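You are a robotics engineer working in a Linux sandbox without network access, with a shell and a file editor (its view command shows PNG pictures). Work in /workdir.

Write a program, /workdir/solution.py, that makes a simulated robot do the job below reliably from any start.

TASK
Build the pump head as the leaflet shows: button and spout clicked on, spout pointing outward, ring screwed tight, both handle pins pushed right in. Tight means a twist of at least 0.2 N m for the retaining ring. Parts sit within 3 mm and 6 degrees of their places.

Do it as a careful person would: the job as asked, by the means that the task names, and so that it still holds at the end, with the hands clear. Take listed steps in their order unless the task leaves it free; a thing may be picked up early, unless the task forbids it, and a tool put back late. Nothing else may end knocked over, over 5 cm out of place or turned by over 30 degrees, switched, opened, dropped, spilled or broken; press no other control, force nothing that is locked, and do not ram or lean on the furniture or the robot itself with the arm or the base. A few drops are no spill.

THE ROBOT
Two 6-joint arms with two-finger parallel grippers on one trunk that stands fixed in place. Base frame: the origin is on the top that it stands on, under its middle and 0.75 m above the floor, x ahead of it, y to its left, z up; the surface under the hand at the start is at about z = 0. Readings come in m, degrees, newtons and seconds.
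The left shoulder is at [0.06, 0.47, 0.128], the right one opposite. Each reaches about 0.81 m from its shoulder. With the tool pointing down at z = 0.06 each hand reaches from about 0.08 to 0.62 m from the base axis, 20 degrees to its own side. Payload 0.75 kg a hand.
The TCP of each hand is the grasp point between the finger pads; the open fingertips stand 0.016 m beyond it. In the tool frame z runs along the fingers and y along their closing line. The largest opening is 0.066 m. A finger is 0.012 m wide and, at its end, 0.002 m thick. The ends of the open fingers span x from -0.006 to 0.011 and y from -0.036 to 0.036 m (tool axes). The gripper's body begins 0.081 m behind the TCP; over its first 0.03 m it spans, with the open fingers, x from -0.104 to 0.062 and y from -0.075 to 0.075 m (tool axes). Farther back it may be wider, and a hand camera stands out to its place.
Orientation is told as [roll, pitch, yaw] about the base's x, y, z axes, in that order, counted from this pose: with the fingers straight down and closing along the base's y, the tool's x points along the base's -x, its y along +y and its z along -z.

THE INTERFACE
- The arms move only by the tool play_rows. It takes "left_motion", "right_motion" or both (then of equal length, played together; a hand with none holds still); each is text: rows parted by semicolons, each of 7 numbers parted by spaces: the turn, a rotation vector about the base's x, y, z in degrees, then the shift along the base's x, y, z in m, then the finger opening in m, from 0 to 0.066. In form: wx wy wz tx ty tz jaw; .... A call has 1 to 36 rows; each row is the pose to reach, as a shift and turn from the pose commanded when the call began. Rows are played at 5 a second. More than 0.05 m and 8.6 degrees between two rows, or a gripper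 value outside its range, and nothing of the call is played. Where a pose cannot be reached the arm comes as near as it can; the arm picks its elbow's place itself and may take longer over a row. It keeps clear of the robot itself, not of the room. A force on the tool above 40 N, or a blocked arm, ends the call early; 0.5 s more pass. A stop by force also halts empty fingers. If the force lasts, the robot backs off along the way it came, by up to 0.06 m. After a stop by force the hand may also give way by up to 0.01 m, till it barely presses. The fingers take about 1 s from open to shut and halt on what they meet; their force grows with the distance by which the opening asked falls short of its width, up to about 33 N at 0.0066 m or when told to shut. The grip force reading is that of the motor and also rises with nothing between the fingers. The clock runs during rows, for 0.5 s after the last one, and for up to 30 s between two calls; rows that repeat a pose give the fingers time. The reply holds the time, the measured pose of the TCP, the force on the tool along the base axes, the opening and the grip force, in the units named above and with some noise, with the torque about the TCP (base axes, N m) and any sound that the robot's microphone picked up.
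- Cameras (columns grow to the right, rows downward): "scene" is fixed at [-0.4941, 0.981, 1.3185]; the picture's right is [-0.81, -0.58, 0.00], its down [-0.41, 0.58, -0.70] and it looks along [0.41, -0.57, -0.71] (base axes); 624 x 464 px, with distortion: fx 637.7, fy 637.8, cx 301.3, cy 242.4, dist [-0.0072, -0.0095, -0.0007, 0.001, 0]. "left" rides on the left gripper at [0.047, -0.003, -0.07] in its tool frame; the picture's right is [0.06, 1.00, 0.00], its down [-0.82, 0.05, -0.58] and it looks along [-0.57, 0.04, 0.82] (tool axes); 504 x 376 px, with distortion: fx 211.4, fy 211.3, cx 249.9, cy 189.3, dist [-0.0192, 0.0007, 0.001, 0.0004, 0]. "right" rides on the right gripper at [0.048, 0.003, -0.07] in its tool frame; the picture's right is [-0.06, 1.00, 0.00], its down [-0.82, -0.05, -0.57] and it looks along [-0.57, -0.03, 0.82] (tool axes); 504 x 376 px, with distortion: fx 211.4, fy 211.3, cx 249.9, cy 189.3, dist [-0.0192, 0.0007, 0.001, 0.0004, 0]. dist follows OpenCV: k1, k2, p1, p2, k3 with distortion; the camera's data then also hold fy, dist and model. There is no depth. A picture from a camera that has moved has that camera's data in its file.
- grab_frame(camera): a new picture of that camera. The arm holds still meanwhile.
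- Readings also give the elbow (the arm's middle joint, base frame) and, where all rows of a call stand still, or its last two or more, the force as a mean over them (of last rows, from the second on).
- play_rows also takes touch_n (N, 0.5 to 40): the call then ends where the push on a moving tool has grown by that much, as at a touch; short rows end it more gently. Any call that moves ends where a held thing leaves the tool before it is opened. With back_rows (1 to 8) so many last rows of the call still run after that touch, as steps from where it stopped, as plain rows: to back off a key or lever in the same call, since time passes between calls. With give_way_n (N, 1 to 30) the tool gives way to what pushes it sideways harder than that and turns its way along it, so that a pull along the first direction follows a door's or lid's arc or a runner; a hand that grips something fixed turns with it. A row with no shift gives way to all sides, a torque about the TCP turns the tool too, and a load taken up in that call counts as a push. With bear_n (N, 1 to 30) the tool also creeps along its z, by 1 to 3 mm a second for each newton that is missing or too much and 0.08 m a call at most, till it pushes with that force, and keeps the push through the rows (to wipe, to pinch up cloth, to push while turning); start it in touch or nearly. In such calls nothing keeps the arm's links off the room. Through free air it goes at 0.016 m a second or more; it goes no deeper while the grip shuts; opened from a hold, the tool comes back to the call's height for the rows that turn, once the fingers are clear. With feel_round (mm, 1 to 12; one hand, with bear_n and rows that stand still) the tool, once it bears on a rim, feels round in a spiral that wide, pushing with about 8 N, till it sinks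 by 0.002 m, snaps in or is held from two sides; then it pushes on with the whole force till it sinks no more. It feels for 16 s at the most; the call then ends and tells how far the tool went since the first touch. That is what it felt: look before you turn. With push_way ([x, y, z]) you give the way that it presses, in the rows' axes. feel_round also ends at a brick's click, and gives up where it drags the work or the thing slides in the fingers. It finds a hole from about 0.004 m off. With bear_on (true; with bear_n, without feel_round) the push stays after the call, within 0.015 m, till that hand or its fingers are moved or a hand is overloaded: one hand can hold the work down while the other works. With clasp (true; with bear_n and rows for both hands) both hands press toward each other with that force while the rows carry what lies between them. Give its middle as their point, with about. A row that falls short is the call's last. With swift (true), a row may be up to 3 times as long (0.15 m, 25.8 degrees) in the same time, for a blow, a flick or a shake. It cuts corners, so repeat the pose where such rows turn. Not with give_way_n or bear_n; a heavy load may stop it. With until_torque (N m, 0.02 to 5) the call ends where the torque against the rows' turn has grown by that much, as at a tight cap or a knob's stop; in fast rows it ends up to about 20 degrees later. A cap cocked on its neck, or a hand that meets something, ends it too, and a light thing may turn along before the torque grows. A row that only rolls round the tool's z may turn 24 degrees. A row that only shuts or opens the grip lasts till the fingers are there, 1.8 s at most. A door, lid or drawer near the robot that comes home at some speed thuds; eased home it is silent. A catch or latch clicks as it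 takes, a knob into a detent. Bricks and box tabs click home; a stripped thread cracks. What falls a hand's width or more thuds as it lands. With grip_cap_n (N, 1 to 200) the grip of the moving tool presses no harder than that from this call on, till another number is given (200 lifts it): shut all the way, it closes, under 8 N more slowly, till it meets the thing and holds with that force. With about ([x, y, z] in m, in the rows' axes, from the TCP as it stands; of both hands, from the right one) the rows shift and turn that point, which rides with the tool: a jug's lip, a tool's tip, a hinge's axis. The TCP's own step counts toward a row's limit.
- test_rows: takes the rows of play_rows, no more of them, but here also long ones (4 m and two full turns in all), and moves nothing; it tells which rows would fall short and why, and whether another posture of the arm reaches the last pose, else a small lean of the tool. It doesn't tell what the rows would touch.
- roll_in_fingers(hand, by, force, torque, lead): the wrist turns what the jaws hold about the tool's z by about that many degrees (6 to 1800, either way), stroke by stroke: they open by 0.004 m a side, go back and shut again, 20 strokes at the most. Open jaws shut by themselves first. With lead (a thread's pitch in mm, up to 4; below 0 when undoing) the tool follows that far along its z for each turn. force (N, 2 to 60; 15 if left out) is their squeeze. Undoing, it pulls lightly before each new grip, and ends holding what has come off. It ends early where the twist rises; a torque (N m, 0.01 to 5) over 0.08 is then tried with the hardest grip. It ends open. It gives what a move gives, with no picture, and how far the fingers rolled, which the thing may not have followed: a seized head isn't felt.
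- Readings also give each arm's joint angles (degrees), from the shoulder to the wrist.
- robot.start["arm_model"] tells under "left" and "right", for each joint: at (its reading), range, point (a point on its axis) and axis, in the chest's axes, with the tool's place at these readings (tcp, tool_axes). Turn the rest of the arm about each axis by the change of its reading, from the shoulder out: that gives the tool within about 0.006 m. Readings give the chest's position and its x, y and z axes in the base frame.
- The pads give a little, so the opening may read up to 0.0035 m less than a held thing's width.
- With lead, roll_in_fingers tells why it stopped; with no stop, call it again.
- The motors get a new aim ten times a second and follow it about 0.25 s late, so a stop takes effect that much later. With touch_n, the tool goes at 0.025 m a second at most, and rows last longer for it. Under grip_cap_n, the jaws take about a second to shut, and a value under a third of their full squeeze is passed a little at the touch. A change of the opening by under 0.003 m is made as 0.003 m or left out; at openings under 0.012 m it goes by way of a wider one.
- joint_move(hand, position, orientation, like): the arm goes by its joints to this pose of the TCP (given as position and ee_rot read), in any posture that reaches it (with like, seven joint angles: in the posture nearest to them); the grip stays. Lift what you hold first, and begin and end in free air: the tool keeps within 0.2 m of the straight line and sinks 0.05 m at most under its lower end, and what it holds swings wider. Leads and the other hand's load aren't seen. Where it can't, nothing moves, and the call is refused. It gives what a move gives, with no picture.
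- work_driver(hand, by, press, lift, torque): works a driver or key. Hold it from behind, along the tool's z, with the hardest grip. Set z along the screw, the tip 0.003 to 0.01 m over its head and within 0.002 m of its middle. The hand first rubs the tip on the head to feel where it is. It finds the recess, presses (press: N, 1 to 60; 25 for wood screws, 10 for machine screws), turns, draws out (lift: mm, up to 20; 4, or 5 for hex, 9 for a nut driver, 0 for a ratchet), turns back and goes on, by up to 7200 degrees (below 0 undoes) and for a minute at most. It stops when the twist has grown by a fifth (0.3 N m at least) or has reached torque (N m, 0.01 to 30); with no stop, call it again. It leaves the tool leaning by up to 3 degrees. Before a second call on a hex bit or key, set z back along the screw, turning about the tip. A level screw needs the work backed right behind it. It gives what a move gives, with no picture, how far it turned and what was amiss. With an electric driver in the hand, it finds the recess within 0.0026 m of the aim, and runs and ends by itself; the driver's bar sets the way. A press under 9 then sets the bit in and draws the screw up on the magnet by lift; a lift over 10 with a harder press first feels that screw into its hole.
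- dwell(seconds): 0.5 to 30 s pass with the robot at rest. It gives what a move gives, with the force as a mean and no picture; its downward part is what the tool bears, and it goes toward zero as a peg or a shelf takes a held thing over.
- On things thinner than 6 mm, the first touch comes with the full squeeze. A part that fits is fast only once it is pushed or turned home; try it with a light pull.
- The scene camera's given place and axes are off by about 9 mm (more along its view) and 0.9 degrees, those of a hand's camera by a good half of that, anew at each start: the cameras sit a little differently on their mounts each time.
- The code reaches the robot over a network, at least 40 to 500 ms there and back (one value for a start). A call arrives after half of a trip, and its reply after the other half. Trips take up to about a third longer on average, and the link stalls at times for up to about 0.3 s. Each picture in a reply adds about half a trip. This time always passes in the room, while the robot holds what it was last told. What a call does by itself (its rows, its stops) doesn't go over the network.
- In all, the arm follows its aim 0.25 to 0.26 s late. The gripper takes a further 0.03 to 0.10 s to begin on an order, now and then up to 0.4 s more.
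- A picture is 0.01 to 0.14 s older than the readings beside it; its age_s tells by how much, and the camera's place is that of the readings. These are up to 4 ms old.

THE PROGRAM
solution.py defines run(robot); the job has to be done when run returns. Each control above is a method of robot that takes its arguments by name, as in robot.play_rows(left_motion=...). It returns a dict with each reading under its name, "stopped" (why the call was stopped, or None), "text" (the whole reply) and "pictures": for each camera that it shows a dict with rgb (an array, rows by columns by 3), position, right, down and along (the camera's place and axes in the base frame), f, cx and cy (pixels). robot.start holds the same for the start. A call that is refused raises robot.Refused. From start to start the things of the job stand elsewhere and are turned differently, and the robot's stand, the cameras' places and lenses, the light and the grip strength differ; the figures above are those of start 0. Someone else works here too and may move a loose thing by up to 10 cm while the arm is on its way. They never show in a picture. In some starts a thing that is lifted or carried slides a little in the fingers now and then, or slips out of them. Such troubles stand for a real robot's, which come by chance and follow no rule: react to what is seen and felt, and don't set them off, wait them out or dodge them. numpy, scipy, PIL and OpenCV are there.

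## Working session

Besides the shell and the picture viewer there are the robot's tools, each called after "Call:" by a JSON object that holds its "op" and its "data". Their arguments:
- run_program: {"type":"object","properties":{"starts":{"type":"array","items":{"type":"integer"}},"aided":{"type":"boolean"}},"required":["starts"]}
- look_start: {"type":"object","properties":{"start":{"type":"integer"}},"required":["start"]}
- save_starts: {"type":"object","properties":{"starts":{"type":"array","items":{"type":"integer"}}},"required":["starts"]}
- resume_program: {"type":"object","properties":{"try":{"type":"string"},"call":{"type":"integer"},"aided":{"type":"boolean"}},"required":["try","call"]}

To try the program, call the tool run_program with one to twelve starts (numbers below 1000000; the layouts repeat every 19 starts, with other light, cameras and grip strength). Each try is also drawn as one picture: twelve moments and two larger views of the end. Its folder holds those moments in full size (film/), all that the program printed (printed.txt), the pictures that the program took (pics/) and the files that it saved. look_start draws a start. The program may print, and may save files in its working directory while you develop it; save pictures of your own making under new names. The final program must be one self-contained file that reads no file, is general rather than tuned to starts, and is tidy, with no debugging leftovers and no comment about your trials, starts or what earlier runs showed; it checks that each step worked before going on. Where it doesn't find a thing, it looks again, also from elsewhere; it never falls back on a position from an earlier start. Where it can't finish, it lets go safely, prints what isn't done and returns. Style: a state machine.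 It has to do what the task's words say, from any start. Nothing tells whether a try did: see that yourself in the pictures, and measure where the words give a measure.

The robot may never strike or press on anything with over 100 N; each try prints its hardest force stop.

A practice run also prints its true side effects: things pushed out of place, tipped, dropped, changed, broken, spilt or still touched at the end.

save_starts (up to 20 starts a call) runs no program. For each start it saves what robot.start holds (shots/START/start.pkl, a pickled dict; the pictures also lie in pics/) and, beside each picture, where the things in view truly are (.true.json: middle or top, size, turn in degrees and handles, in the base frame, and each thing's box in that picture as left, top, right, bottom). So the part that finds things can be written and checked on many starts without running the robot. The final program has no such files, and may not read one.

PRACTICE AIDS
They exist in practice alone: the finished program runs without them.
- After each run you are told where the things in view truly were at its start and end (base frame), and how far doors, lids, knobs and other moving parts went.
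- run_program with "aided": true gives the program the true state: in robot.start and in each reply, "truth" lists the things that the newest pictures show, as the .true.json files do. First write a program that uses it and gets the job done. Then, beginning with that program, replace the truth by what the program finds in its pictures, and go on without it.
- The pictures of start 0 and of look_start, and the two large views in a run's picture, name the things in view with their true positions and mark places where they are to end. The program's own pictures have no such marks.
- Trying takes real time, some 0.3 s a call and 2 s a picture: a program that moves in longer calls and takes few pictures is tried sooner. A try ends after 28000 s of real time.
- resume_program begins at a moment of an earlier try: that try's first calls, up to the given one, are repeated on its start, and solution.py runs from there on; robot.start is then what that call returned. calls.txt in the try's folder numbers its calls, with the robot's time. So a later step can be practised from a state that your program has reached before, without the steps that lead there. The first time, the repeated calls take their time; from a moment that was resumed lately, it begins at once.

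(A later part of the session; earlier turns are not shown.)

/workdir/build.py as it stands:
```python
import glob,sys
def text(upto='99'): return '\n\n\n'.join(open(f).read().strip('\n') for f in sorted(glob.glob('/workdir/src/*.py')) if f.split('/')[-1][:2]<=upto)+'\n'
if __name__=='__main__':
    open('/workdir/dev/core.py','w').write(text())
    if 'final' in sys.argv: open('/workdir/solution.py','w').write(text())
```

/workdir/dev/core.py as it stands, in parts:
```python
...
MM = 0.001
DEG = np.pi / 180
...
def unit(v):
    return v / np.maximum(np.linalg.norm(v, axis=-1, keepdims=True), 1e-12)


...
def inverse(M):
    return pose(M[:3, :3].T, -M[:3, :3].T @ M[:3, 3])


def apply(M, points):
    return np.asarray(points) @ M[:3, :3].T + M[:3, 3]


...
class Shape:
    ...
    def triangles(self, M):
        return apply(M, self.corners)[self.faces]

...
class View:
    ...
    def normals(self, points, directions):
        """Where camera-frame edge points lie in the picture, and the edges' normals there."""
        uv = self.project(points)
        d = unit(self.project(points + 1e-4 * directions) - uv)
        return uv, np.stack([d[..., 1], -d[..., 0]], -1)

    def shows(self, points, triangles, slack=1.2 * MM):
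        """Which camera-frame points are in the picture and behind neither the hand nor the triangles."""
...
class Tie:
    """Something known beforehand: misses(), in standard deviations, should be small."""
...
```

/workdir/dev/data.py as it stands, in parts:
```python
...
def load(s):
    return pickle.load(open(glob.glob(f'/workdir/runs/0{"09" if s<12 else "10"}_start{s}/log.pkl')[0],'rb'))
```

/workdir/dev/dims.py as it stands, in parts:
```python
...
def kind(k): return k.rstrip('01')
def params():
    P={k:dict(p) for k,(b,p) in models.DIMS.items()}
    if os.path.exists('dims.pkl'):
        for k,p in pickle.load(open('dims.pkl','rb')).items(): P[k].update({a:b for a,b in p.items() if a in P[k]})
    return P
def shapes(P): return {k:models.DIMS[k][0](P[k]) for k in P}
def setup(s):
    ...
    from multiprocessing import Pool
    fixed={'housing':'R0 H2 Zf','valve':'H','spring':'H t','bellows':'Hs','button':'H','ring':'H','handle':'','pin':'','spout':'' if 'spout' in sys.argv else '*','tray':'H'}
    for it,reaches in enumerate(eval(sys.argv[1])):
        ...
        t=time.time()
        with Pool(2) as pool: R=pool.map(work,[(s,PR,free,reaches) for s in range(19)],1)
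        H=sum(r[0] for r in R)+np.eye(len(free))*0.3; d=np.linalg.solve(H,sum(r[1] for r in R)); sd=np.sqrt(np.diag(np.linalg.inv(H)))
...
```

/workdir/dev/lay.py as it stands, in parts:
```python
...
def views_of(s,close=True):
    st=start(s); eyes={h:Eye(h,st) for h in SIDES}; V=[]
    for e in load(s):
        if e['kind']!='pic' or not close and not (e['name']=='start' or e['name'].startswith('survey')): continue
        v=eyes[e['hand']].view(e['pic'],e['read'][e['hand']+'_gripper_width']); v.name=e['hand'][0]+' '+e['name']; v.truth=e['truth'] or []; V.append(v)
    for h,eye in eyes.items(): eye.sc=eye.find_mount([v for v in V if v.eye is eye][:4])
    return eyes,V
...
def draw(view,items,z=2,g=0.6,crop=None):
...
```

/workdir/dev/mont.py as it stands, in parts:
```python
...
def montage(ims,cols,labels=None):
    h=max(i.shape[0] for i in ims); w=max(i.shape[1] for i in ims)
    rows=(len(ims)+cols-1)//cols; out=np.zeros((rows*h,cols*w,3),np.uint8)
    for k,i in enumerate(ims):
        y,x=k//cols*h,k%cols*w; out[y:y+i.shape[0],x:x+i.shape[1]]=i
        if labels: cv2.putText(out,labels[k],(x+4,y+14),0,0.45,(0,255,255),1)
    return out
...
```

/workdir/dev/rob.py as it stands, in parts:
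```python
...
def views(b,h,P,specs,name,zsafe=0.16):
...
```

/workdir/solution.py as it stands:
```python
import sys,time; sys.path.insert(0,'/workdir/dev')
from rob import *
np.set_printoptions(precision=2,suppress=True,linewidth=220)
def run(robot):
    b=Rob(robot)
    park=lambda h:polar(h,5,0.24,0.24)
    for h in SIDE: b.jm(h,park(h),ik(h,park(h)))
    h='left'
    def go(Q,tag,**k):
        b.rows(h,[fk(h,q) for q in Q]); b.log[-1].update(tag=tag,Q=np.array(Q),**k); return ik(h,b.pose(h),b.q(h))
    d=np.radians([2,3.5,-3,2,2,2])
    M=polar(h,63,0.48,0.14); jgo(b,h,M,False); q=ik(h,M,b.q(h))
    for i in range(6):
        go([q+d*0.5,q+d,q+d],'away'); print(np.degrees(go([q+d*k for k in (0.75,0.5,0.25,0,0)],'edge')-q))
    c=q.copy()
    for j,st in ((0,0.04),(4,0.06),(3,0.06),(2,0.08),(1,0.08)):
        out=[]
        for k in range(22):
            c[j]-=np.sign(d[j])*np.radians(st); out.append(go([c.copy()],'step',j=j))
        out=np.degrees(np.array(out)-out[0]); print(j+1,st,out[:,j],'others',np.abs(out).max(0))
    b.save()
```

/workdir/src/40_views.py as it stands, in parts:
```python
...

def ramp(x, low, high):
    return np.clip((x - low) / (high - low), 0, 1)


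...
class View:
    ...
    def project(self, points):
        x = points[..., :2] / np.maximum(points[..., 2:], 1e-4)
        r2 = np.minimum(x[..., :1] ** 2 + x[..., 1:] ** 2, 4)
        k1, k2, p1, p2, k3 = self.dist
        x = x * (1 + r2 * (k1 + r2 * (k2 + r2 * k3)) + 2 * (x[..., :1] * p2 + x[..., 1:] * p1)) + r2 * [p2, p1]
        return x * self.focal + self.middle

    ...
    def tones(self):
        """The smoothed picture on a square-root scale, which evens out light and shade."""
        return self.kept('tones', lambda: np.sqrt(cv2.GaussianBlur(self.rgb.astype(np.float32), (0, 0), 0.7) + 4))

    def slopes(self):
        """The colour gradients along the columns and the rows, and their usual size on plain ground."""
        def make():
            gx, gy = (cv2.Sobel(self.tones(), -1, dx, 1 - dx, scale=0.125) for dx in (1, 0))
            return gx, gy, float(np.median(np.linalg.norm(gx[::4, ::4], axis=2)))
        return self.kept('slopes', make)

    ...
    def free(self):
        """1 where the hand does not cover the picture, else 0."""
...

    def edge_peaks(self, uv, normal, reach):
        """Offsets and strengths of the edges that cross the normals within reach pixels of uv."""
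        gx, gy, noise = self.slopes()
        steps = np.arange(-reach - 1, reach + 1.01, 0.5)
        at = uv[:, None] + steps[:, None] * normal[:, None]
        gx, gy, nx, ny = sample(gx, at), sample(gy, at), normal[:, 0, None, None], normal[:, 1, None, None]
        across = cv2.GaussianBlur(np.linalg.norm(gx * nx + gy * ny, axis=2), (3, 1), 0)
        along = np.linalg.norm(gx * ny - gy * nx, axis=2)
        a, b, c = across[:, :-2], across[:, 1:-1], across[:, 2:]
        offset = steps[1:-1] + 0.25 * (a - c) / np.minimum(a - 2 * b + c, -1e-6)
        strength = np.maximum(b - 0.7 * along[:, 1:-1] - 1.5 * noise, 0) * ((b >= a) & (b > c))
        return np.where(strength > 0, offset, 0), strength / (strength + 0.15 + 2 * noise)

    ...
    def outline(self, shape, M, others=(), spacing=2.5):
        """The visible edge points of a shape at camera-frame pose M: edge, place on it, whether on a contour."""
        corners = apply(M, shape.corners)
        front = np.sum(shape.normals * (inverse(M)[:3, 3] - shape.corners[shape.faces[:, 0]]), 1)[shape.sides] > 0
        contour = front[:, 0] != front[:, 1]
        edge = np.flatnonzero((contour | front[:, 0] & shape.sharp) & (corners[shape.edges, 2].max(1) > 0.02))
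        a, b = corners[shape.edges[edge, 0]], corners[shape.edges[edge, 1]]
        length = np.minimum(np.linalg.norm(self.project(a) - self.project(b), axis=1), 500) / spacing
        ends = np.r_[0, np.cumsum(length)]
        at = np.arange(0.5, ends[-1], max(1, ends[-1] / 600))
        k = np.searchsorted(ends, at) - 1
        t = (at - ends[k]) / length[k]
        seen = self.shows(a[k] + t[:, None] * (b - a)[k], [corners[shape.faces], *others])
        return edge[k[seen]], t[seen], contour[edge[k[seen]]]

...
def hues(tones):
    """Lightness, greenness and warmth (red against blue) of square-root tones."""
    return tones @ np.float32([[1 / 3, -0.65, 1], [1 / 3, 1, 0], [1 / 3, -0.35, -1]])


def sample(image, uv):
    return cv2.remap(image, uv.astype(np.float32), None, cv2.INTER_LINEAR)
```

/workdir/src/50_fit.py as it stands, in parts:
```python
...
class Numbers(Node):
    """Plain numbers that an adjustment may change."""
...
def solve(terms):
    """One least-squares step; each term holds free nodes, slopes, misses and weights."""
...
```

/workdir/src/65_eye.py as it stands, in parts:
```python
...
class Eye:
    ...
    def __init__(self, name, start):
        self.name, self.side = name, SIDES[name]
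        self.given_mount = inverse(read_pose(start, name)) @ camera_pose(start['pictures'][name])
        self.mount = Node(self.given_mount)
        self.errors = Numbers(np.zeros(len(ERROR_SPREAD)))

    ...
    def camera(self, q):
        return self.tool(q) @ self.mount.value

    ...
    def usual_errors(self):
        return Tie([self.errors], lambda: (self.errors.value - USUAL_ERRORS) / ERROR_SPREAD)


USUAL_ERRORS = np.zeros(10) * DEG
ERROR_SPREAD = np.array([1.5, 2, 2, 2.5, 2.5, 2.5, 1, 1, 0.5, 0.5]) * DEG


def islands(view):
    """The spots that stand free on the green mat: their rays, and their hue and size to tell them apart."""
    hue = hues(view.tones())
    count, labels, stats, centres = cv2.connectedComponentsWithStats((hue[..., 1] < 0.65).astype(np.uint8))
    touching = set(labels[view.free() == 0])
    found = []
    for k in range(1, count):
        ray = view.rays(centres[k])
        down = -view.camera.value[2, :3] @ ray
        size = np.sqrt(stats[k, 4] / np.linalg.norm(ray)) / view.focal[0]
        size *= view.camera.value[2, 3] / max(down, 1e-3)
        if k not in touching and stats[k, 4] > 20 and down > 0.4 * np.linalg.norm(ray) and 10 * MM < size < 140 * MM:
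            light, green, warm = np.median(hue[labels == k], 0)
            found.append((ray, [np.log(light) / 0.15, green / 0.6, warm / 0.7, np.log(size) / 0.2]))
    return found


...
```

View /workdir/v/a.png

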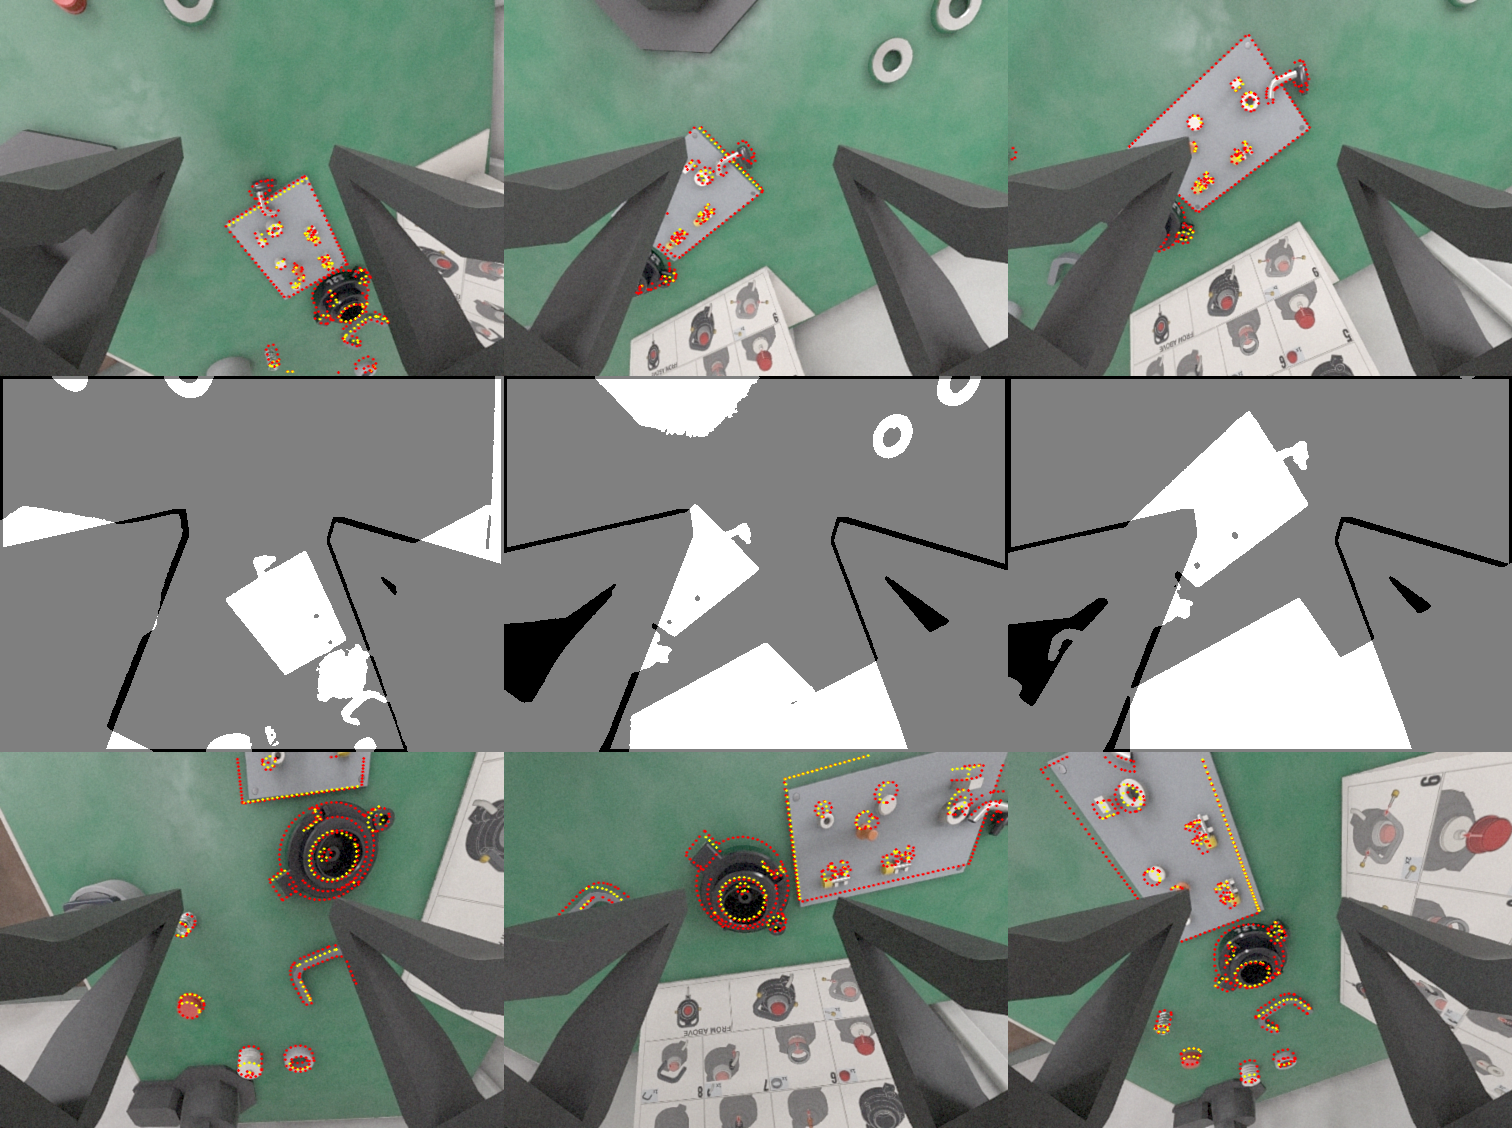

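```bash
cd /workdir && python3 - <<'E'
p='src/65_eye.py'; s=open(p).read()
i=s.index('def islands(')
s=s[:i].replace('''USUAL_ERRORS = np.zeros(10) * DEG
ERROR_SPREAD = np.array([1.5, 2, 2, 2.5, 2.5, 2.5, 1, 1, 0.5, 0.5]) * DEG


''','')+'''def landmarks(views, reach):
    """Spots that look the same in the plans of two views: both views' numbers and rays, and how alike they look."""
    half, size = 9, 9 + reach
    plans, seen = zip(*(view.plan(hues(view.tones()) * np.float32([0.4, 1.5, 1]), 12 * MM) for view in views))
    whole = [cv2.erode(mask, np.ones((2 * half - 3,) * 2, np.uint8), borderValue=0) for mask in seen]
    found = []
    for i, plan in enumerate(plans):
        corner = sum(cv2.cornerMinEigenVal(channel, 11) for channel in cv2.split(plan)) * whole[i]
        corner[:size] = corner[-size:] = corner[:, :size] = corner[:, -size:] = 0
        for r, c in np.argwhere((corner == cv2.dilate(corner, np.ones((13, 13)))) & (corner > 0.01)):
            patch = plan[r - half:r + half + 1, c - half:c + half + 1]
            for j, other in enumerate(plans):
                if j != i and seen[j][r, c]:
                    fit = cv2.matchTemplate(other[r - size:r + size + 1, c - size:c + size + 1], patch, cv2.TM_CCOEFF_NORMED)
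                    dr, dc = np.array(np.unravel_index(fit.argmax(), fit.shape)) - reach
                    if fit.max() > 0.7 and max(abs(dr), abs(dc)) < reach and whole[j][r + dr, c + dc]:
                        ends = (i, PLAN[r, c]), (j, PLAN[r + dr, c + dc])
                        rays = [apply(inverse(views[k].camera.value), [*at, 12 * MM]) for k, at in ends]
                        found.append(((i, j), rays, fit.max()))
    return [np.array(column) for column in zip(*found)]


def line_up(views):
    """Finds the joints' errors roughly: they have to bring each landmark to one place in all views."""
    eyes = list(dict.fromkeys(view.eye for view in views))

    def misses():
        cameras = np.array([view.eye.camera(view.q) for view in views])[which]
        slope = np.einsum('nkij,nkj->nki', cameras[..., :3, :3], rays)
        slope = slope[..., :2] / slope[..., 2:]
        places = cameras[..., :2, 3] + slope * (14 * MM - cameras[..., 2, 3:])
        apart, parallax = (places[:, 0] - places[:, 1]) / MM, 8 * (slope[:, 0] - slope[:, 1])
        rise = -np.sum(apart * parallax, 1) / (np.sum(parallax ** 2, 1) + 2.5 ** 2)
        return np.c_[apart + rise[:, None] * parallax, 2.5 * rise]

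    for reach, widths in ((28, (50, 35, 25, 18, 12, 9)), (14, (12, 9, 7, 5)), (10, (6, 4, 4))):
        which, rays, alike = landmarks(views, reach)
        for width in widths:
            weights = np.sqrt(ramp(alike, 0.6, 0.9))[:, None] / (1 + np.sum(misses() ** 2, 1, keepdims=True) / width ** 2)
            ties = [Tie([eye.errors for eye in eyes], lambda: (misses() * weights).ravel() / min(width, 8))]
            solve([(t.nodes, t.slopes(), t.misses(), 1) for t in ties + [eye.usual_errors() for eye in eyes]])
        for view in views:
            view.camera.value = view.eye.camera(view.q)
    return np.sum(np.linalg.norm(misses(), axis=1) < 5), len(which)
'''
s=s.replace("Numbers(np.zeros(len(ERROR_SPREAD)))","Numbers(np.zeros(10))")
s=s.replace("(self.errors.value - USUAL_ERRORS) / ERROR_SPREAD)","self.errors.value / DEG / [1, 1, 1, 2.5, 1.8, 2.5, 0.4, 0.4, 0.3, 0.3])")
open(p,'w').write(s)
p='src/40_views.py'; s=open(p).read()
s=s.replace('''def ramp(''','''CELL = 2 * MM
PLAN = np.stack(np.meshgrid(np.arange(-0.14, 0.72, CELL), np.arange(-0.7, 0.7, CELL), indexing='ij'), -1)


def ramp(''',1)
s=s.replace('''    def edge_peaks(''','''    def plan(self, image, height):
        """An image of this view laid on the level plane at a height, and the mask of where it shows that plane."""
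        C = inverse(self.camera.value).astype(np.float32)
        points = cv2.transform(PLAN.astype(np.float32), np.c_[C[:3, :2], C[:3, 3] + C[:3, 2] * np.float32(height)])
        uv = self.project(points).astype(np.float32)
        near = np.einsum('ijk,ijk->ij', points, points) < min(0.55, 2.2 * (self.camera.value[2, 3] - height)) ** 2
        return sample(image, uv), sample(self.free(), uv) * (near & (points[..., 2] > 0.02))

    def edge_peaks(''')
open(p,'w').write(s)
E
python3 build.py; cd dev; cat > t1.py <<'E'
from lay import *; import time,sys
from multiprocessing import Pool
def one(s):
    t=time.time(); eyes,V=views_of(s,False); t1=time.time(); n=line_up(V); t2=time.time()
    cams=pickle.load(open(f'ba/{s}.pkl','rb'))['cams']; err=[]
    for v,C in zip(V,cams):
        r=v.rays(np.array([[250,100],[250,250],[80,60],[420,60.]])); hit=lambda C:C[:3,3]-(r@C[:3,:3].T)*(C[2,3]/(r@C[2,:3]))[:,None]
        err.append((hit(v.camera.value)-hit(C))[:,:2]/MM)
    err=np.array(err); m=err.mean((0,1)); e=np.linalg.norm(err-m,axis=2)
    print(s,*n,'mean',m,'rest %.1f max %.1f'%(e.mean(),e.max()),*[e.errors.value[:6]/DEG for e in eyes.values()],round(t2-t1,1),flush=True)
with Pool(2) as p: p.map(one,range(19),1)
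E
export OMP_NUM_THREADS=1 OPENBLAS_NUM_THREADS=1; python3 t1.py
```

```text
1 1916 2389 mean [10.13  1.16] rest 6.2 max 16.0 [-0.75 -0.21 -1.34  0.31  0.61 -2.14] [-0.81 -0.82 -0.75  2.61 -1.7  -0.33] 13.5
0 2528 3124 mean [ 5.6  -1.64] rest 9.3 max 24.8 [ 1.81 -0.39 -1.74 -3.8  -0.39  0.47] [-0.47 -0.93 -0.9  -0.94  2.23 -2.91] 18.6
2 2244 2704 mean [6.71 5.14] rest 8.5 max 20.7 [-0.28 -0.29 -1.27 -3.13  2.24 -0.06] [ 0.11 -0.67 -1.2   1.74 -1.65 -1.38] 15.5
3 2730 3224 mean [ 1.67 -1.52] rest 7.4 max 22.5 [-0.15 -0.68 -1.51  0.98  1.07 -0.72] [-1.01 -1.   -1.08  1.68  2.62 -1.75] 18.4
4 2226 2627 mean [ 9.11 -1.12] rest 6.6 max 17.9 [ 0.5  -0.56 -0.93 -1.33 -1.39  1.89] [ 0.35 -0.56 -0.85 -1.72 -0.18 -1.62] 14.1
5 1701 2073 mean [0.14 2.81] rest 6.4 max 14.7 [-1.06 -0.08 -1.15  0.19  3.92 -3.29] [ 0.18 -1.05 -0.37  0.78 -0.28  0.21] 11.3
7 1694 1979 mean [-2.88 -2.08] rest 5.6 max 16.8 [-0.3  -0.73 -0.82  1.14  2.3  -2.38] [-0.1  -1.04 -0.19 -0.57  1.68 -2.59] 10.3
6 2228 2777 mean [-0.92  1.26] rest 7.5 max 18.5 [-0.83 -0.59 -1.15  0.91  3.76  0.29] [ 1.27 -0.57 -1.21 -1.96  0.43  0.29] 17.5
8 2233 2652 mean [ 4.73 -0.29] rest 7.2 max 19.1 [-0.18 -0.58 -1.37 -0.24  1.11  1.91] [ 0.68 -0.85 -1.3  -1.67  0.59 -0.68] 14.9
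9 1379 1740 mean [ 5.35 -0.74] rest 8.5 max 20.8 [ 0.31 -0.74 -1.47 -1.49  0.96  0.38] [-0.99 -0.98 -1.06  1.2   1.45 -0.88] 13.2
11 1628 2004 mean [10.29  2.92] rest 8.0 max 18.4 [ 0.18 -0.09 -1.87 -2.6   1.64 -0.82] [ 1.   -0.48 -0.83 -2.18 -1.43 -5.1 ] 11.4
10 2242 2726 mean [2.99 0.13] rest 7.6 max 19.9 [-0.55 -0.43 -1.39  0.72  1.58 -8.03] [-1.6  -0.83 -1.4   4.37  1.93 -1.09] 15.6
12 1296 1623 mean [7.67 2.63] rest 6.7 max 17.1 [-0.98  0.11 -1.63  0.15  2.28 -1.32] [ 1.02  0.07 -1.4  -1.53 -1.19 -0.81] 9.9
13 2468 2823 mean [9.14 2.92] rest 9.5 max 29.8 [-1.05 -0.31 -1.9   0.52  2.22  2.71] [ 0.8  -0.66 -1.29 -0.92 -1.68 -1.5 ] 14.8
14 1746 2101 mean [0.4  2.38] rest 7.7 max 18.0 [-0.16 -0.41 -1.2  -1.1   3.13 -0.66] [ 1.73 -0.38 -1.06 -4.14  0.7   0.55] 10.6
15 1916 2405 mean [-1.35 -0.53] rest 5.5 max 18.5 [-1.43 -0.66 -0.6   2.93  1.97 -0.63] [-0.16 -0.46 -0.92  1.14  1.05  2.96] 14.4
16 1677 1990 mean [ 3.74 -3.07] rest 5.8 max 14.6 [-1.98 -0.77 -0.22  4.61  0.35 -0.91] [ 0.91 -0.43 -1.31 -2.88  0.83 -0.  ] 11.5
18 1703 2114 mean [ 0.55 -1.19] rest 4.7 max 12.8 [-0.97 -0.42 -0.71  2.84  0.85 -2.03] [ 0.15 -0.63 -0.75 -0.16  0.99  0.68] 12.2
17 1835 2196 mean [ 3.88 -4.5 ] rest 6.0 max 23.0 [-2.   -0.64 -1.36  6.47  0.07  1.02] [ 0.41 -0.65 -0.61 -2.43  1.04  2.72] 12.8
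```

```bash
cd /workdir/dev && cat > t5.py <<'E'
from dims import *
ims=[]
for s in (3,4):
    eyes,V,P,T,nodes=setup(s); V=V[:16]
    which,rays,alike=landmarks(V,8)
    C=np.array([v.camera.value for v in V])[which]; d=np.einsum('nkij,nkj->nki',C[...,:3,:3],rays); d=d[...,:2]/d[...,2:]
    p0=C[...,:2,3]-d*C[...,2,3:]; a=(p0[:,0]-p0[:,1])/MM; t=d[:,0]-d[:,1]; h=-(a*t).sum(1)/(t*t).sum(1); e=np.linalg.norm(a+h[:,None]*t,axis=1); ok=(np.linalg.norm(t,axis=1)>0.4)&(e<3)
    print(len(h),ok.sum(),np.histogram(h[ok],np.arange(-12,48,3))[0],np.median(e))
    for v in (V[4],V[5],V[12]):
        hu=hues(v.tones()); g=np.log(hu[...,0]); f=cv2.GaussianBlur(g,(0,0),1.5)-cv2.GaussianBlur(g,(0,0),8)
        f2=cv2.GaussianBlur(hu[...,1],(0,0),1.5)-cv2.GaussianBlur(hu[...,1],(0,0),8)
        pl,m=v.plan(np.dstack([f*2500,f2*700,f2*0]),0); im=np.clip(128+pl,0,255).astype(np.uint8)*m[...,None]
        ims.append(np.vstack([im[40:360,100:600,0],im[40:360,100:600,1]])[...,None].repeat(3,2))
cv2.imwrite('/workdir/v/a.png',montage(ims,3))
E
python3 t5.py
```

```text
2967 1812 [ 14  38 125 435 486 225 150  45  53  97  53  20  16  19  11  15   4   2   0] 1.1458777476472335
2530 1749 [  3  19  51 294 385 191 150 119  72 202 104  60  39  24  15   8   6   4   0] 0.9387967634535508
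```

View /workdir/v/a.png

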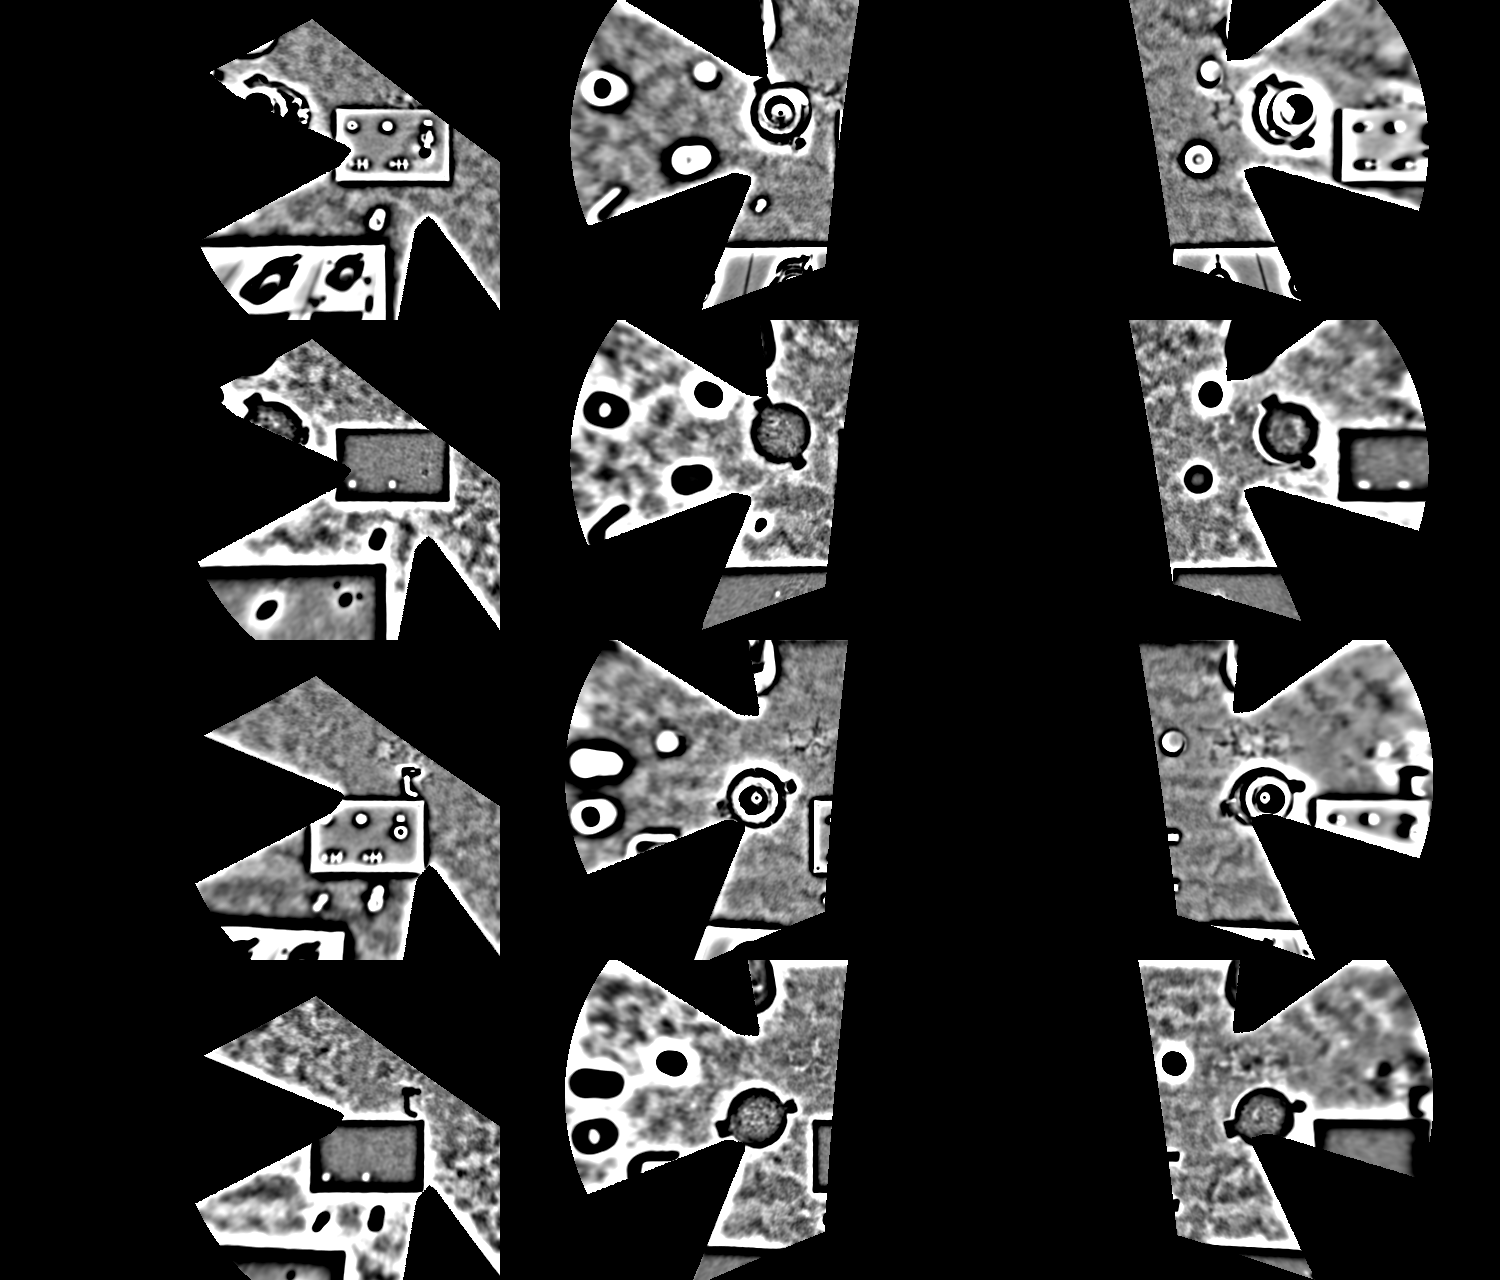

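```bash
cd /workdir && python3 - <<'E'
p='src/65_eye.py'; s=open(p).read()
i=s.index('def landmarks(')
s=s[:i]+'''def landmarks(views, reach, half=9):
    """Spots that look alike in the plans of two views: the views' numbers, the rays, how alike, whether bare mat."""
    size, found = half + reach, []
    plans, seen = zip(*(view.plan(hues(view.tones()) * np.float32([0.4, 1.5, 1]), 0) for view in views))
    whole = [cv2.erode(mask, np.ones((2 * half - 3,) * 2, np.uint8)) for mask in seen]
    for i, plan in enumerate(plans):
        corner = sum(cv2.cornerMinEigenVal(channel, 11) for channel in cv2.split(plan)) * whole[i]
        peaks = (corner == cv2.dilate(corner, np.ones((13, 13)))) & (corner > 0)
        for r, c in np.argwhere(peaks[size:-size, size:-size]) + size:
            patch = plan[r - half:r + half + 1, c - half:c + half + 1]
            for j in (j for j in range(i + 1, len(views)) if seen[j][r, c]):
                around = plans[j][r - size:r + size + 1, c - size:c + size + 1]
                _, alike, _, (dc, dr) = cv2.minMaxLoc(cv2.matchTemplate(around, patch, cv2.TM_CCOEFF_NORMED))
                r2, c2 = r + dr - reach, c + dc - reach
                if alike > 0.7 and 0 < min(dr, dc) and max(dr, dc) < 2 * reach and whole[j][r2, c2]:
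                    ends = (i, PLAN[r, c]), (j, PLAN[r2, c2])
                    rays = [apply(inverse(views[k].camera.value), [*at, 0]) for k, at in ends]
                    found.append(((i, j), rays, alike, patch[..., 1].min() > 1.5 * MAT))
    return [np.array(column) for column in zip(*found)]


def line_up(views):
    """Finds the joints' errors: they have to bring each landmark to one place in all views."""
    eyes = list(dict.fromkeys(view.eye for view in views))

    def misses():
        cameras = np.array([view.eye.camera(view.q) for view in views])[which] / MM
        slope = np.einsum('nkij,nkj->nki', cameras[..., :3, :3], rays)
        slope = slope[..., :2] / slope[..., 2:]
        places = cameras[..., :2, 3] + slope * (np.where(bare, 0, 11)[:, None, None] - cameras[..., 2, 3:])
        apart, parallax = places[:, 0] - places[:, 1], np.where(bare, 0, 4)[:, None] * (slope[:, 0] - slope[:, 1])
        rise = -np.sum(apart * parallax, 1) / (np.sum(parallax ** 2, 1) + 1)
        return np.c_[apart + rise[:, None] * parallax, rise]

    for reach, widths in ((28, (50, 35, 25, 18, 12, 9, 6)), (9, (8, 5, 3, 3))):
        which, rays, alike, bare = landmarks(views, reach)
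        for width in widths:
            weights = np.sqrt(ramp(alike, 0.6, 0.9)) / (1 + np.sum(misses() ** 2, 1) / width ** 2) / min(width, 6)
            ties = [Tie([eye.errors for eye in eyes], lambda: (misses() * weights[:, None]).ravel())]
            solve([(t.nodes, t.slopes(), t.misses(), 1) for t in ties + [eye.usual_errors() for eye in eyes]])
        for view in views:
            view.camera.value = view.eye.camera(view.q)
    return np.sum(np.linalg.norm(misses(), axis=1) < 3), len(which)
'''
open(p,'w').write(s)
p='src/40_views.py'; s=open(p).read()
s=s.replace("CELL = 2 * MM\n","MAT = 0.65                                                   # the mat is greener than this\nCELL = 2 * MM\n")
open(p,'w').write(s)
E
python3 build.py; cd dev; export OMP_NUM_THREADS=1 OPENBLAS_NUM_THREADS=1; python3 t1.py
```

```text
0 996 1565 mean [ 4.68 -1.67] rest 5.2 max 16.0 [ 1.7   0.39 -0.75 -3.85 -1.86  0.5 ] [-0.63 -0.    0.09 -0.91  0.82 -2.91] 7.8
1 1243 2008 mean [8.03 1.11] rest 2.4 max 9.2 [-0.97  0.3  -0.37  0.57 -0.47 -2.22] [-0.71 -0.42  0.21  2.62 -2.96 -0.4 ] 8.8
2 1214 1812 mean [5.67 4.62] rest 4.1 max 10.0 [-0.25  0.41 -0.42 -3.24  1.    0.03] [-0.    0.25 -0.47  1.81 -2.78 -1.41] 8.0
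3 1083 1772 mean [ 0.49 -1.46] rest 1.9 max 5.1 [-0.16  0.1  -0.18  0.9  -0.69 -0.73] [-1.08 -0.23  0.07  1.68  1.13 -1.72] 8.1
4 1460 2156 mean [ 7.06 -1.94] rest 1.6 max 4.9 [ 0.47  0.53 -0.34 -1.27 -2.61  1.86] [ 0.03  0.39 -0.44 -1.51 -0.84 -1.72] 8.5
5 1490 2147 mean [-1.61  3.24] rest 4.1 max 8.0 [-1.02  0.05 -0.08  0.15  2.83 -3.23] [ 0.2  -0.07 -0.16  0.87 -0.82  0.22] 8.5
6 1155 1819 mean [-2.    1.67] rest 4.0 max 8.7 [-1.03  0.05 -0.1   0.96  2.33  0.23] [ 1.25  0.19 -0.18 -1.97 -1.03  0.31] 8.5
7 1355 2072 mean [-3.48 -2.79] rest 2.1 max 5.6 [-0.25  0.    0.21  1.03  0.77 -2.46] [-0.18 -0.16  0.1  -0.65  1.23 -2.56] 7.6
8 1215 1801 mean [ 2.93 -0.49] rest 1.5 max 4.3 [-0.14  0.4  -0.23 -0.27 -0.49  1.92] [ 0.6   0.06 -0.31 -1.61 -0.87 -0.71] 7.4
9 943 1635 mean [ 2.9  -1.65] rest 3.6 max 11.4 [ 0.41  0.17 -0.37 -1.43 -0.45  0.47] [-0.99 -0.37  0.35  1.23 -0.07 -0.83] 9.1
10 1195 1920 mean [1.83 0.22] rest 2.4 max 6.4 [-0.49  0.27 -0.34  0.6   0.36 -7.89] [-1.56 -0.38  0.1   4.32  0.16 -1.15] 8.3
11 1273 2073 mean [7.2  1.73] rest 3.0 max 9.1 [ 0.1   0.64 -0.62 -2.41 -0.13 -0.83] [ 0.95  0.47 -0.53 -2.08 -1.89 -5.05] 7.7
12 1530 2156 mean [6.59 2.28] rest 3.4 max 10.2 [-0.94  0.5  -0.55  0.08  0.99 -1.24] [ 0.9   0.66 -0.98 -1.48 -1.82 -0.83] 7.8
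13 1309 1841 mean [8.51 2.21] rest 6.1 max 16.3 [-1.08  0.35 -0.55  0.42  0.32  2.67] [ 0.65  0.56 -0.92 -0.94 -2.33 -1.42] 7.3
14 1567 2214 mean [-0.52  1.57] rest 3.8 max 8.9 [ 0.01 -0.09 -0.01 -1.19  1.38 -0.64] [ 1.55  0.44 -0.81 -3.98  0.03  0.56] 7.7
15 1043 1732 mean [-2.18 -0.02] rest 2.2 max 5.1 [-1.43 -0.16  0.24  2.87  0.89 -0.66] [-0.34 -0.21  0.23  1.29 -0.43  2.62] 7.3
17 1328 2092 mean [ 3.23 -3.71] rest 1.9 max 5.3 [-2.12 -0.19 -0.09  6.47 -1.41  0.96] [ 0.2   0.5  -0.67 -2.4   0.57  2.51] 7.7
16 1472 2216 mean [ 2.76 -0.76] rest 2.5 max 6.8 [-1.94 -0.24  0.22  4.5  -0.06 -0.78] [ 1.02  0.38 -0.66 -2.86 -0.6  -0.14] 7.9
18 1598 2197 mean [ 0.24 -0.56] rest 1.5 max 3.6 [-1.07 -0.19  0.39  2.86 -0.46 -2.05] [ 0.08 -0.04 -0.03 -0.12 -0.29  0.61] 8.1
```

```bash
cd /workdir/dev && cat > t6.py <<'E'
from dims import *
SH=shapes(params()); D={}
for s in range(1,19):
    eyes,V,P,T,nodes=setup(s)
    for v in V[::2]:
        hu=hues(v.tones()); mat=hu[(hu[...,1]>1)&(v.free()>0)]
        if len(mat)<3000: continue
        L=np.percentile(mat[:,0],30); D.setdefault('mat',[]).append(np.c_[mat[::500,0]/L,mat[::500,1:]/L*8])
        C=inverse(v.camera.value); tr={k:SH[kind(k)].triangles(C@n.value) for k,n in nodes.items()}
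        for k,n in nodes.items():
            sh=SH[kind(k)]; Pp=apply(C@n.value,sh.dots)
            if np.linalg.norm(Pp[0])>0.4: continue
            ok=v.shows(Pp,list(tr.values()),0.3*MM)&(np.sum((sh.normals[sh.dot_face]@(C@n.value)[:3,:3].T)*unit(Pp),1)<-0.4)
            if not ok.any(): continue
            h=sample(hu,v.project(Pp[ok])[None])[0]; pt=sh.paint[sh.dot_face][ok]
            for p in set(pt): D.setdefault(kind(k)+' '+PAINTS[p],[]).append(np.c_[h[pt==p,0]/L,h[pt==p,1:]/L*8])
        v.cache={}
for k,d in D.items():
    d=np.vstack(d); print('%-14s'%k,len(d),*[np.percentile(d[:,i],[3,15,50,85,97]) for i in range(3)])
E
python3 t6.py
```

```text
mat            46852 [0.87 0.96 1.04 1.18 1.3 ] [1.08 1.33 1.8  2.18 2.44] [-1.6  -1.32 -0.95 -0.62 -0.37]
pin steel      8284 [1.15 1.3  1.48 1.65 1.77] [-0.09 -0.04  0.02  0.14  0.32] [-0.57 -0.18  0.21  0.7   2.75]
pin yellow     17477 [0.88 1.02 1.28 1.44 1.58] [0.04 0.33 0.66 0.98 1.2 ] [0.54 2.78 4.65 6.04 7.07]
tray grey      16584 [1.05 1.23 1.34 1.43 1.51] [-0.06 -0.02  0.06  0.18  0.46] [-1.22 -0.78 -0.47 -0.06  0.11]
tray white     1027 [0.86 1.08 1.44 1.71 1.81] [-0.11 -0.06  0.01  0.14  0.2 ] [-0.59 -0.21  0.12  0.57  0.82]
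spout black    5082 [0.51 0.62 0.73 0.96 1.2 ] [-0.12 -0.06  0.04  0.44  1.12] [-0.79 -0.51 -0.19  0.1   0.27]
spout steel    3967 [0.87 1.1  1.32 1.57 1.79] [-0.09 -0.03  0.05  0.27  0.9 ] [-0.73 -0.31  0.06  0.44  0.63]
valve orange   8714 [0.82 0.95 1.12 1.3  1.4 ] [-1.5  -1.31 -0.99 -0.38  0.23] [1.61 2.84 4.4  5.41 5.99]
button red     9550 [0.65 0.83 1.12 1.27 1.47] [-3.76 -3.47 -2.91 -1.76 -0.67] [1.54 3.06 4.86 5.79 6.48]
ring grey      2824 [0.56 0.91 1.42 1.57 1.68] [-0.13 -0.01  0.15  0.36  0.61] [-0.84 -0.58 -0.25 -0.02  0.18]
housing black  11330 [0.27 0.33 0.59 0.76 1.16] [-0.18 -0.1  -0.01  0.25  1.02] [-0.75 -0.45 -0.16  0.06  0.21]
handle slate   8433 [0.61 0.79 1.07 1.17 1.24] [-0.1  -0.02  0.12  0.49  0.96] [-0.86 -0.64 -0.34 -0.13  0.  ]
bellows white  9224 [0.97 1.17 1.6  1.78 1.88] [-0.14 -0.06  0.04  0.19  0.44] [-0.58 -0.23  0.13  0.53  0.76]
spring steel   6965 [0.9  1.03 1.2  1.38 1.53] [-0.04  0.17  0.45  0.88  1.3 ] [-0.86 -0.56 -0.17  0.21  0.4 ]
```

```bash
cd /workdir/dev && python3 - <<'E'
import pickle
P=pickle.load(open('dims.pkl','rb')); P['pin'].update(H=35,Zs=24.5,Rs=2.3,Rt=1.5,Zt=1.5,Rh=6.5); P['button']['Zf']=1.5; pickle.dump(P,open('dims.pkl','wb'))
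E
sed -i "s/'pin':'',/'pin':'H Rt Zt',/; s/'button':'H'/'button':'H Zf'/; s/for s in range(19)\],1)/for s in range(1,19)],1)/; s/'spout':'' if/'spout':'H' if/" dims.py
export OMP_NUM_THREADS=1 OPENBLAS_NUM_THREADS=1; python3 dims.py "[(4,2),(3,2),(3,2),(2,2)]" spout
```

```text
0 21 res [0.52 0.65 0.47 0.09 0.07 0.07] {'housing': 0.43, 'valve': 0.57, 'spring': 0.56, 'bellows': 0.67, 'button': 0.66, 'ring': 0.72, 'handle': 0.58, 'pin': 0.41, 'spout': 0.44, 'tray': 0.56}
1 21 res [0.51 0.65 0.45 0.09 0.07 0.07] {'housing': 0.43, 'valve': 0.57, 'spring': 0.56, 'bellows': 0.67, 'button': 0.66, 'ring': 0.72, 'handle': 0.58, 'pin': 0.45, 'spout': 0.47, 'tray': 0.57}
2 21 res [0.51 0.65 0.45 0.09 0.07 0.07] {'housing': 0.42, 'valve': 0.57, 'spring': 0.56, 'bellows': 0.67, 'button': 0.66, 'ring': 0.72, 'handle': 0.58, 'pin': 0.45, 'spout': 0.5, 'tray': 0.58}
3 21 res [0.52 0.65 0.45 0.09 0.07 0.07] {'housing': 0.42, 'valve': 0.58, 'spring': 0.56, 'bellows': 0.67, 'button': 0.66, 'ring': 0.73, 'handle': 0.58, 'pin': 0.45, 'spout': 0.52, 'tray': 0.6}
housing H0=25.94(-0.01), c0=0.46(-0.03), R1=40.26(+0.01), H1=44.70(-0.10), c1=0.59(-0.15), R2=26.82(+0.01), Rb=24.45(-0.02), Rs=7.05(-0.07), Zs=19.00(+0.05), Rh=3.20(-0.07), xt=-74.33(+0.00), yt=15.16(+0.00), zt0=9.04(+0.01), zt1=25.74(+0.02), xb=64.27(+0.00), Rk=11.65(+0.00), zk=30.12(+0.01), Rkh=5.05(-0.00), xk=74.77(-0.02), yk=10.07(+0.04), zk0=10.41(+0.03), zk1=17.13(-0.06), yf=41.04(+0.00), xf=9.18(+0.01), zf=44.14(-0.01), xs0=10.17(+0.00), xs1=14.66(+0.01), ys=51.50(-0.01), zs=35.49(+0.03), zp=34.82(+0.01), Rp=2.53(-0.01)
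valve Rs=2.55(+0.01), Zs=13.94(+0.15), Rf=8.33(+0.01), Zf=14.47(-0.01), Rb=4.89(+0.01)
spring R=11.47(-0.00), Ri=10.10(+0.01)
bellows R=23.93(+0.00), H=37.63(-0.01), Rs=5.55(-0.00)
button Rf=23.90(-0.00), R0=20.91(-0.01), R1=19.60(+0.00)
ring R=29.84(-0.00), c=0.41(-0.01), Ri=20.97(-0.00), Zl=17.49(+0.02), Rt=28.35(+0.02)
handle yo=54.03(+0.00), yi=41.43(+0.00), xe=9.65(+0.01), xo=-76.19(+0.01), H=14.25(+0.00), r=24.32(+0.00), zh=7.94(+0.02), Rh=2.59(+0.01), xh=0.14(+0.00)
pin Rs=1.84(-0.05), Zs=23.68(-0.08), Rh=6.22(-0.01)
spout Rs=4.59(-0.04), Zs=11.22(+0.02), Rh=8.29(-0.05), c=3.53(+0.09), Rt=4.32(-0.01), zt=26.80(-0.02), x1=32.55(-0.11), r=11.81(-0.11), a0=-0.22(-0.07), a1=71.34(+0.20), L=9.96(+0.12)
tray X=69.83(+0.01), Y=109.97(+0.01), xa=-35.16(-0.00), yv=-75.15(+0.05), Rv=6.97(+0.02), Hv=21.22(+0.62), Rvh=2.99(+0.08), ysp=-9.91(+0.00), Rsp=8.78(+0.00), Hsp=16.91(+0.01), xc=-11.80(-0.48), yc=65.07(+0.03), Rc=10.96(-0.05), Hc=21.39(+0.47), Rch=5.11(-0.02), xr=-36.67(-0.31), yr=64.86(+0.03), wr=5.10(+0.10), lr=6.08(-0.03), Hr=29.60(+0.28), xp=36.22(+0.12), y1=-63.58(+0.01), dy=75.06(-0.00), ya=-4.04(+0.00), yb=12.45(+0.01), wa=2.14(+0.00), gi=1.88(-0.09), go=7.44(-0.08), Hp=18.07(-0.06)
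errors [ 0.02 -0.12  0.16  0.08 -0.31 -0.43  0.07  0.   -0.02 -0.02] [0.87 0.76 0.63 2.17 1.38 1.96 0.29 0.16 0.06 0.13]
```

```bash
cd /workdir/dev && cat > t7.py <<'E'
from dims import *
SH=shapes(params()); ims=[]; lab=[]
for s,name,k,z in ((4,'l handle pin0','tray',2.2),(12,'l pouring spout0','tray',2.2),(17,'l pump housing2','housing',2.6),(3,'r survey4','housing',2.6)):
    eyes,V,P,T,nodes=setup(s); c=[v for v in V if v.name==name]
    if not c: print(s,[v.name for v in V]); continue
    v=c[0]; it=[(SH[kind(a)],b.value) for a,b in nodes.items()]; P0=apply(nodes[k].value,SH[k].centre)
    ims+=[draw(v,it,z,0.5,crop=(P0,760))]
cv2.imwrite('/workdir/v/a.png',montage(ims,2))
E
sed -i 's/at = np.arange(0.5, ends\[-1\], max(1, ends\[-1\] \/ 600))/at = np.arange(0.5, ends[-1], max(1, ends[-1] \/ 900))/' ../src/40_views.py; cd ..; python3 build.py; cd dev; python3 t7.py
```

```text
(no output)
```

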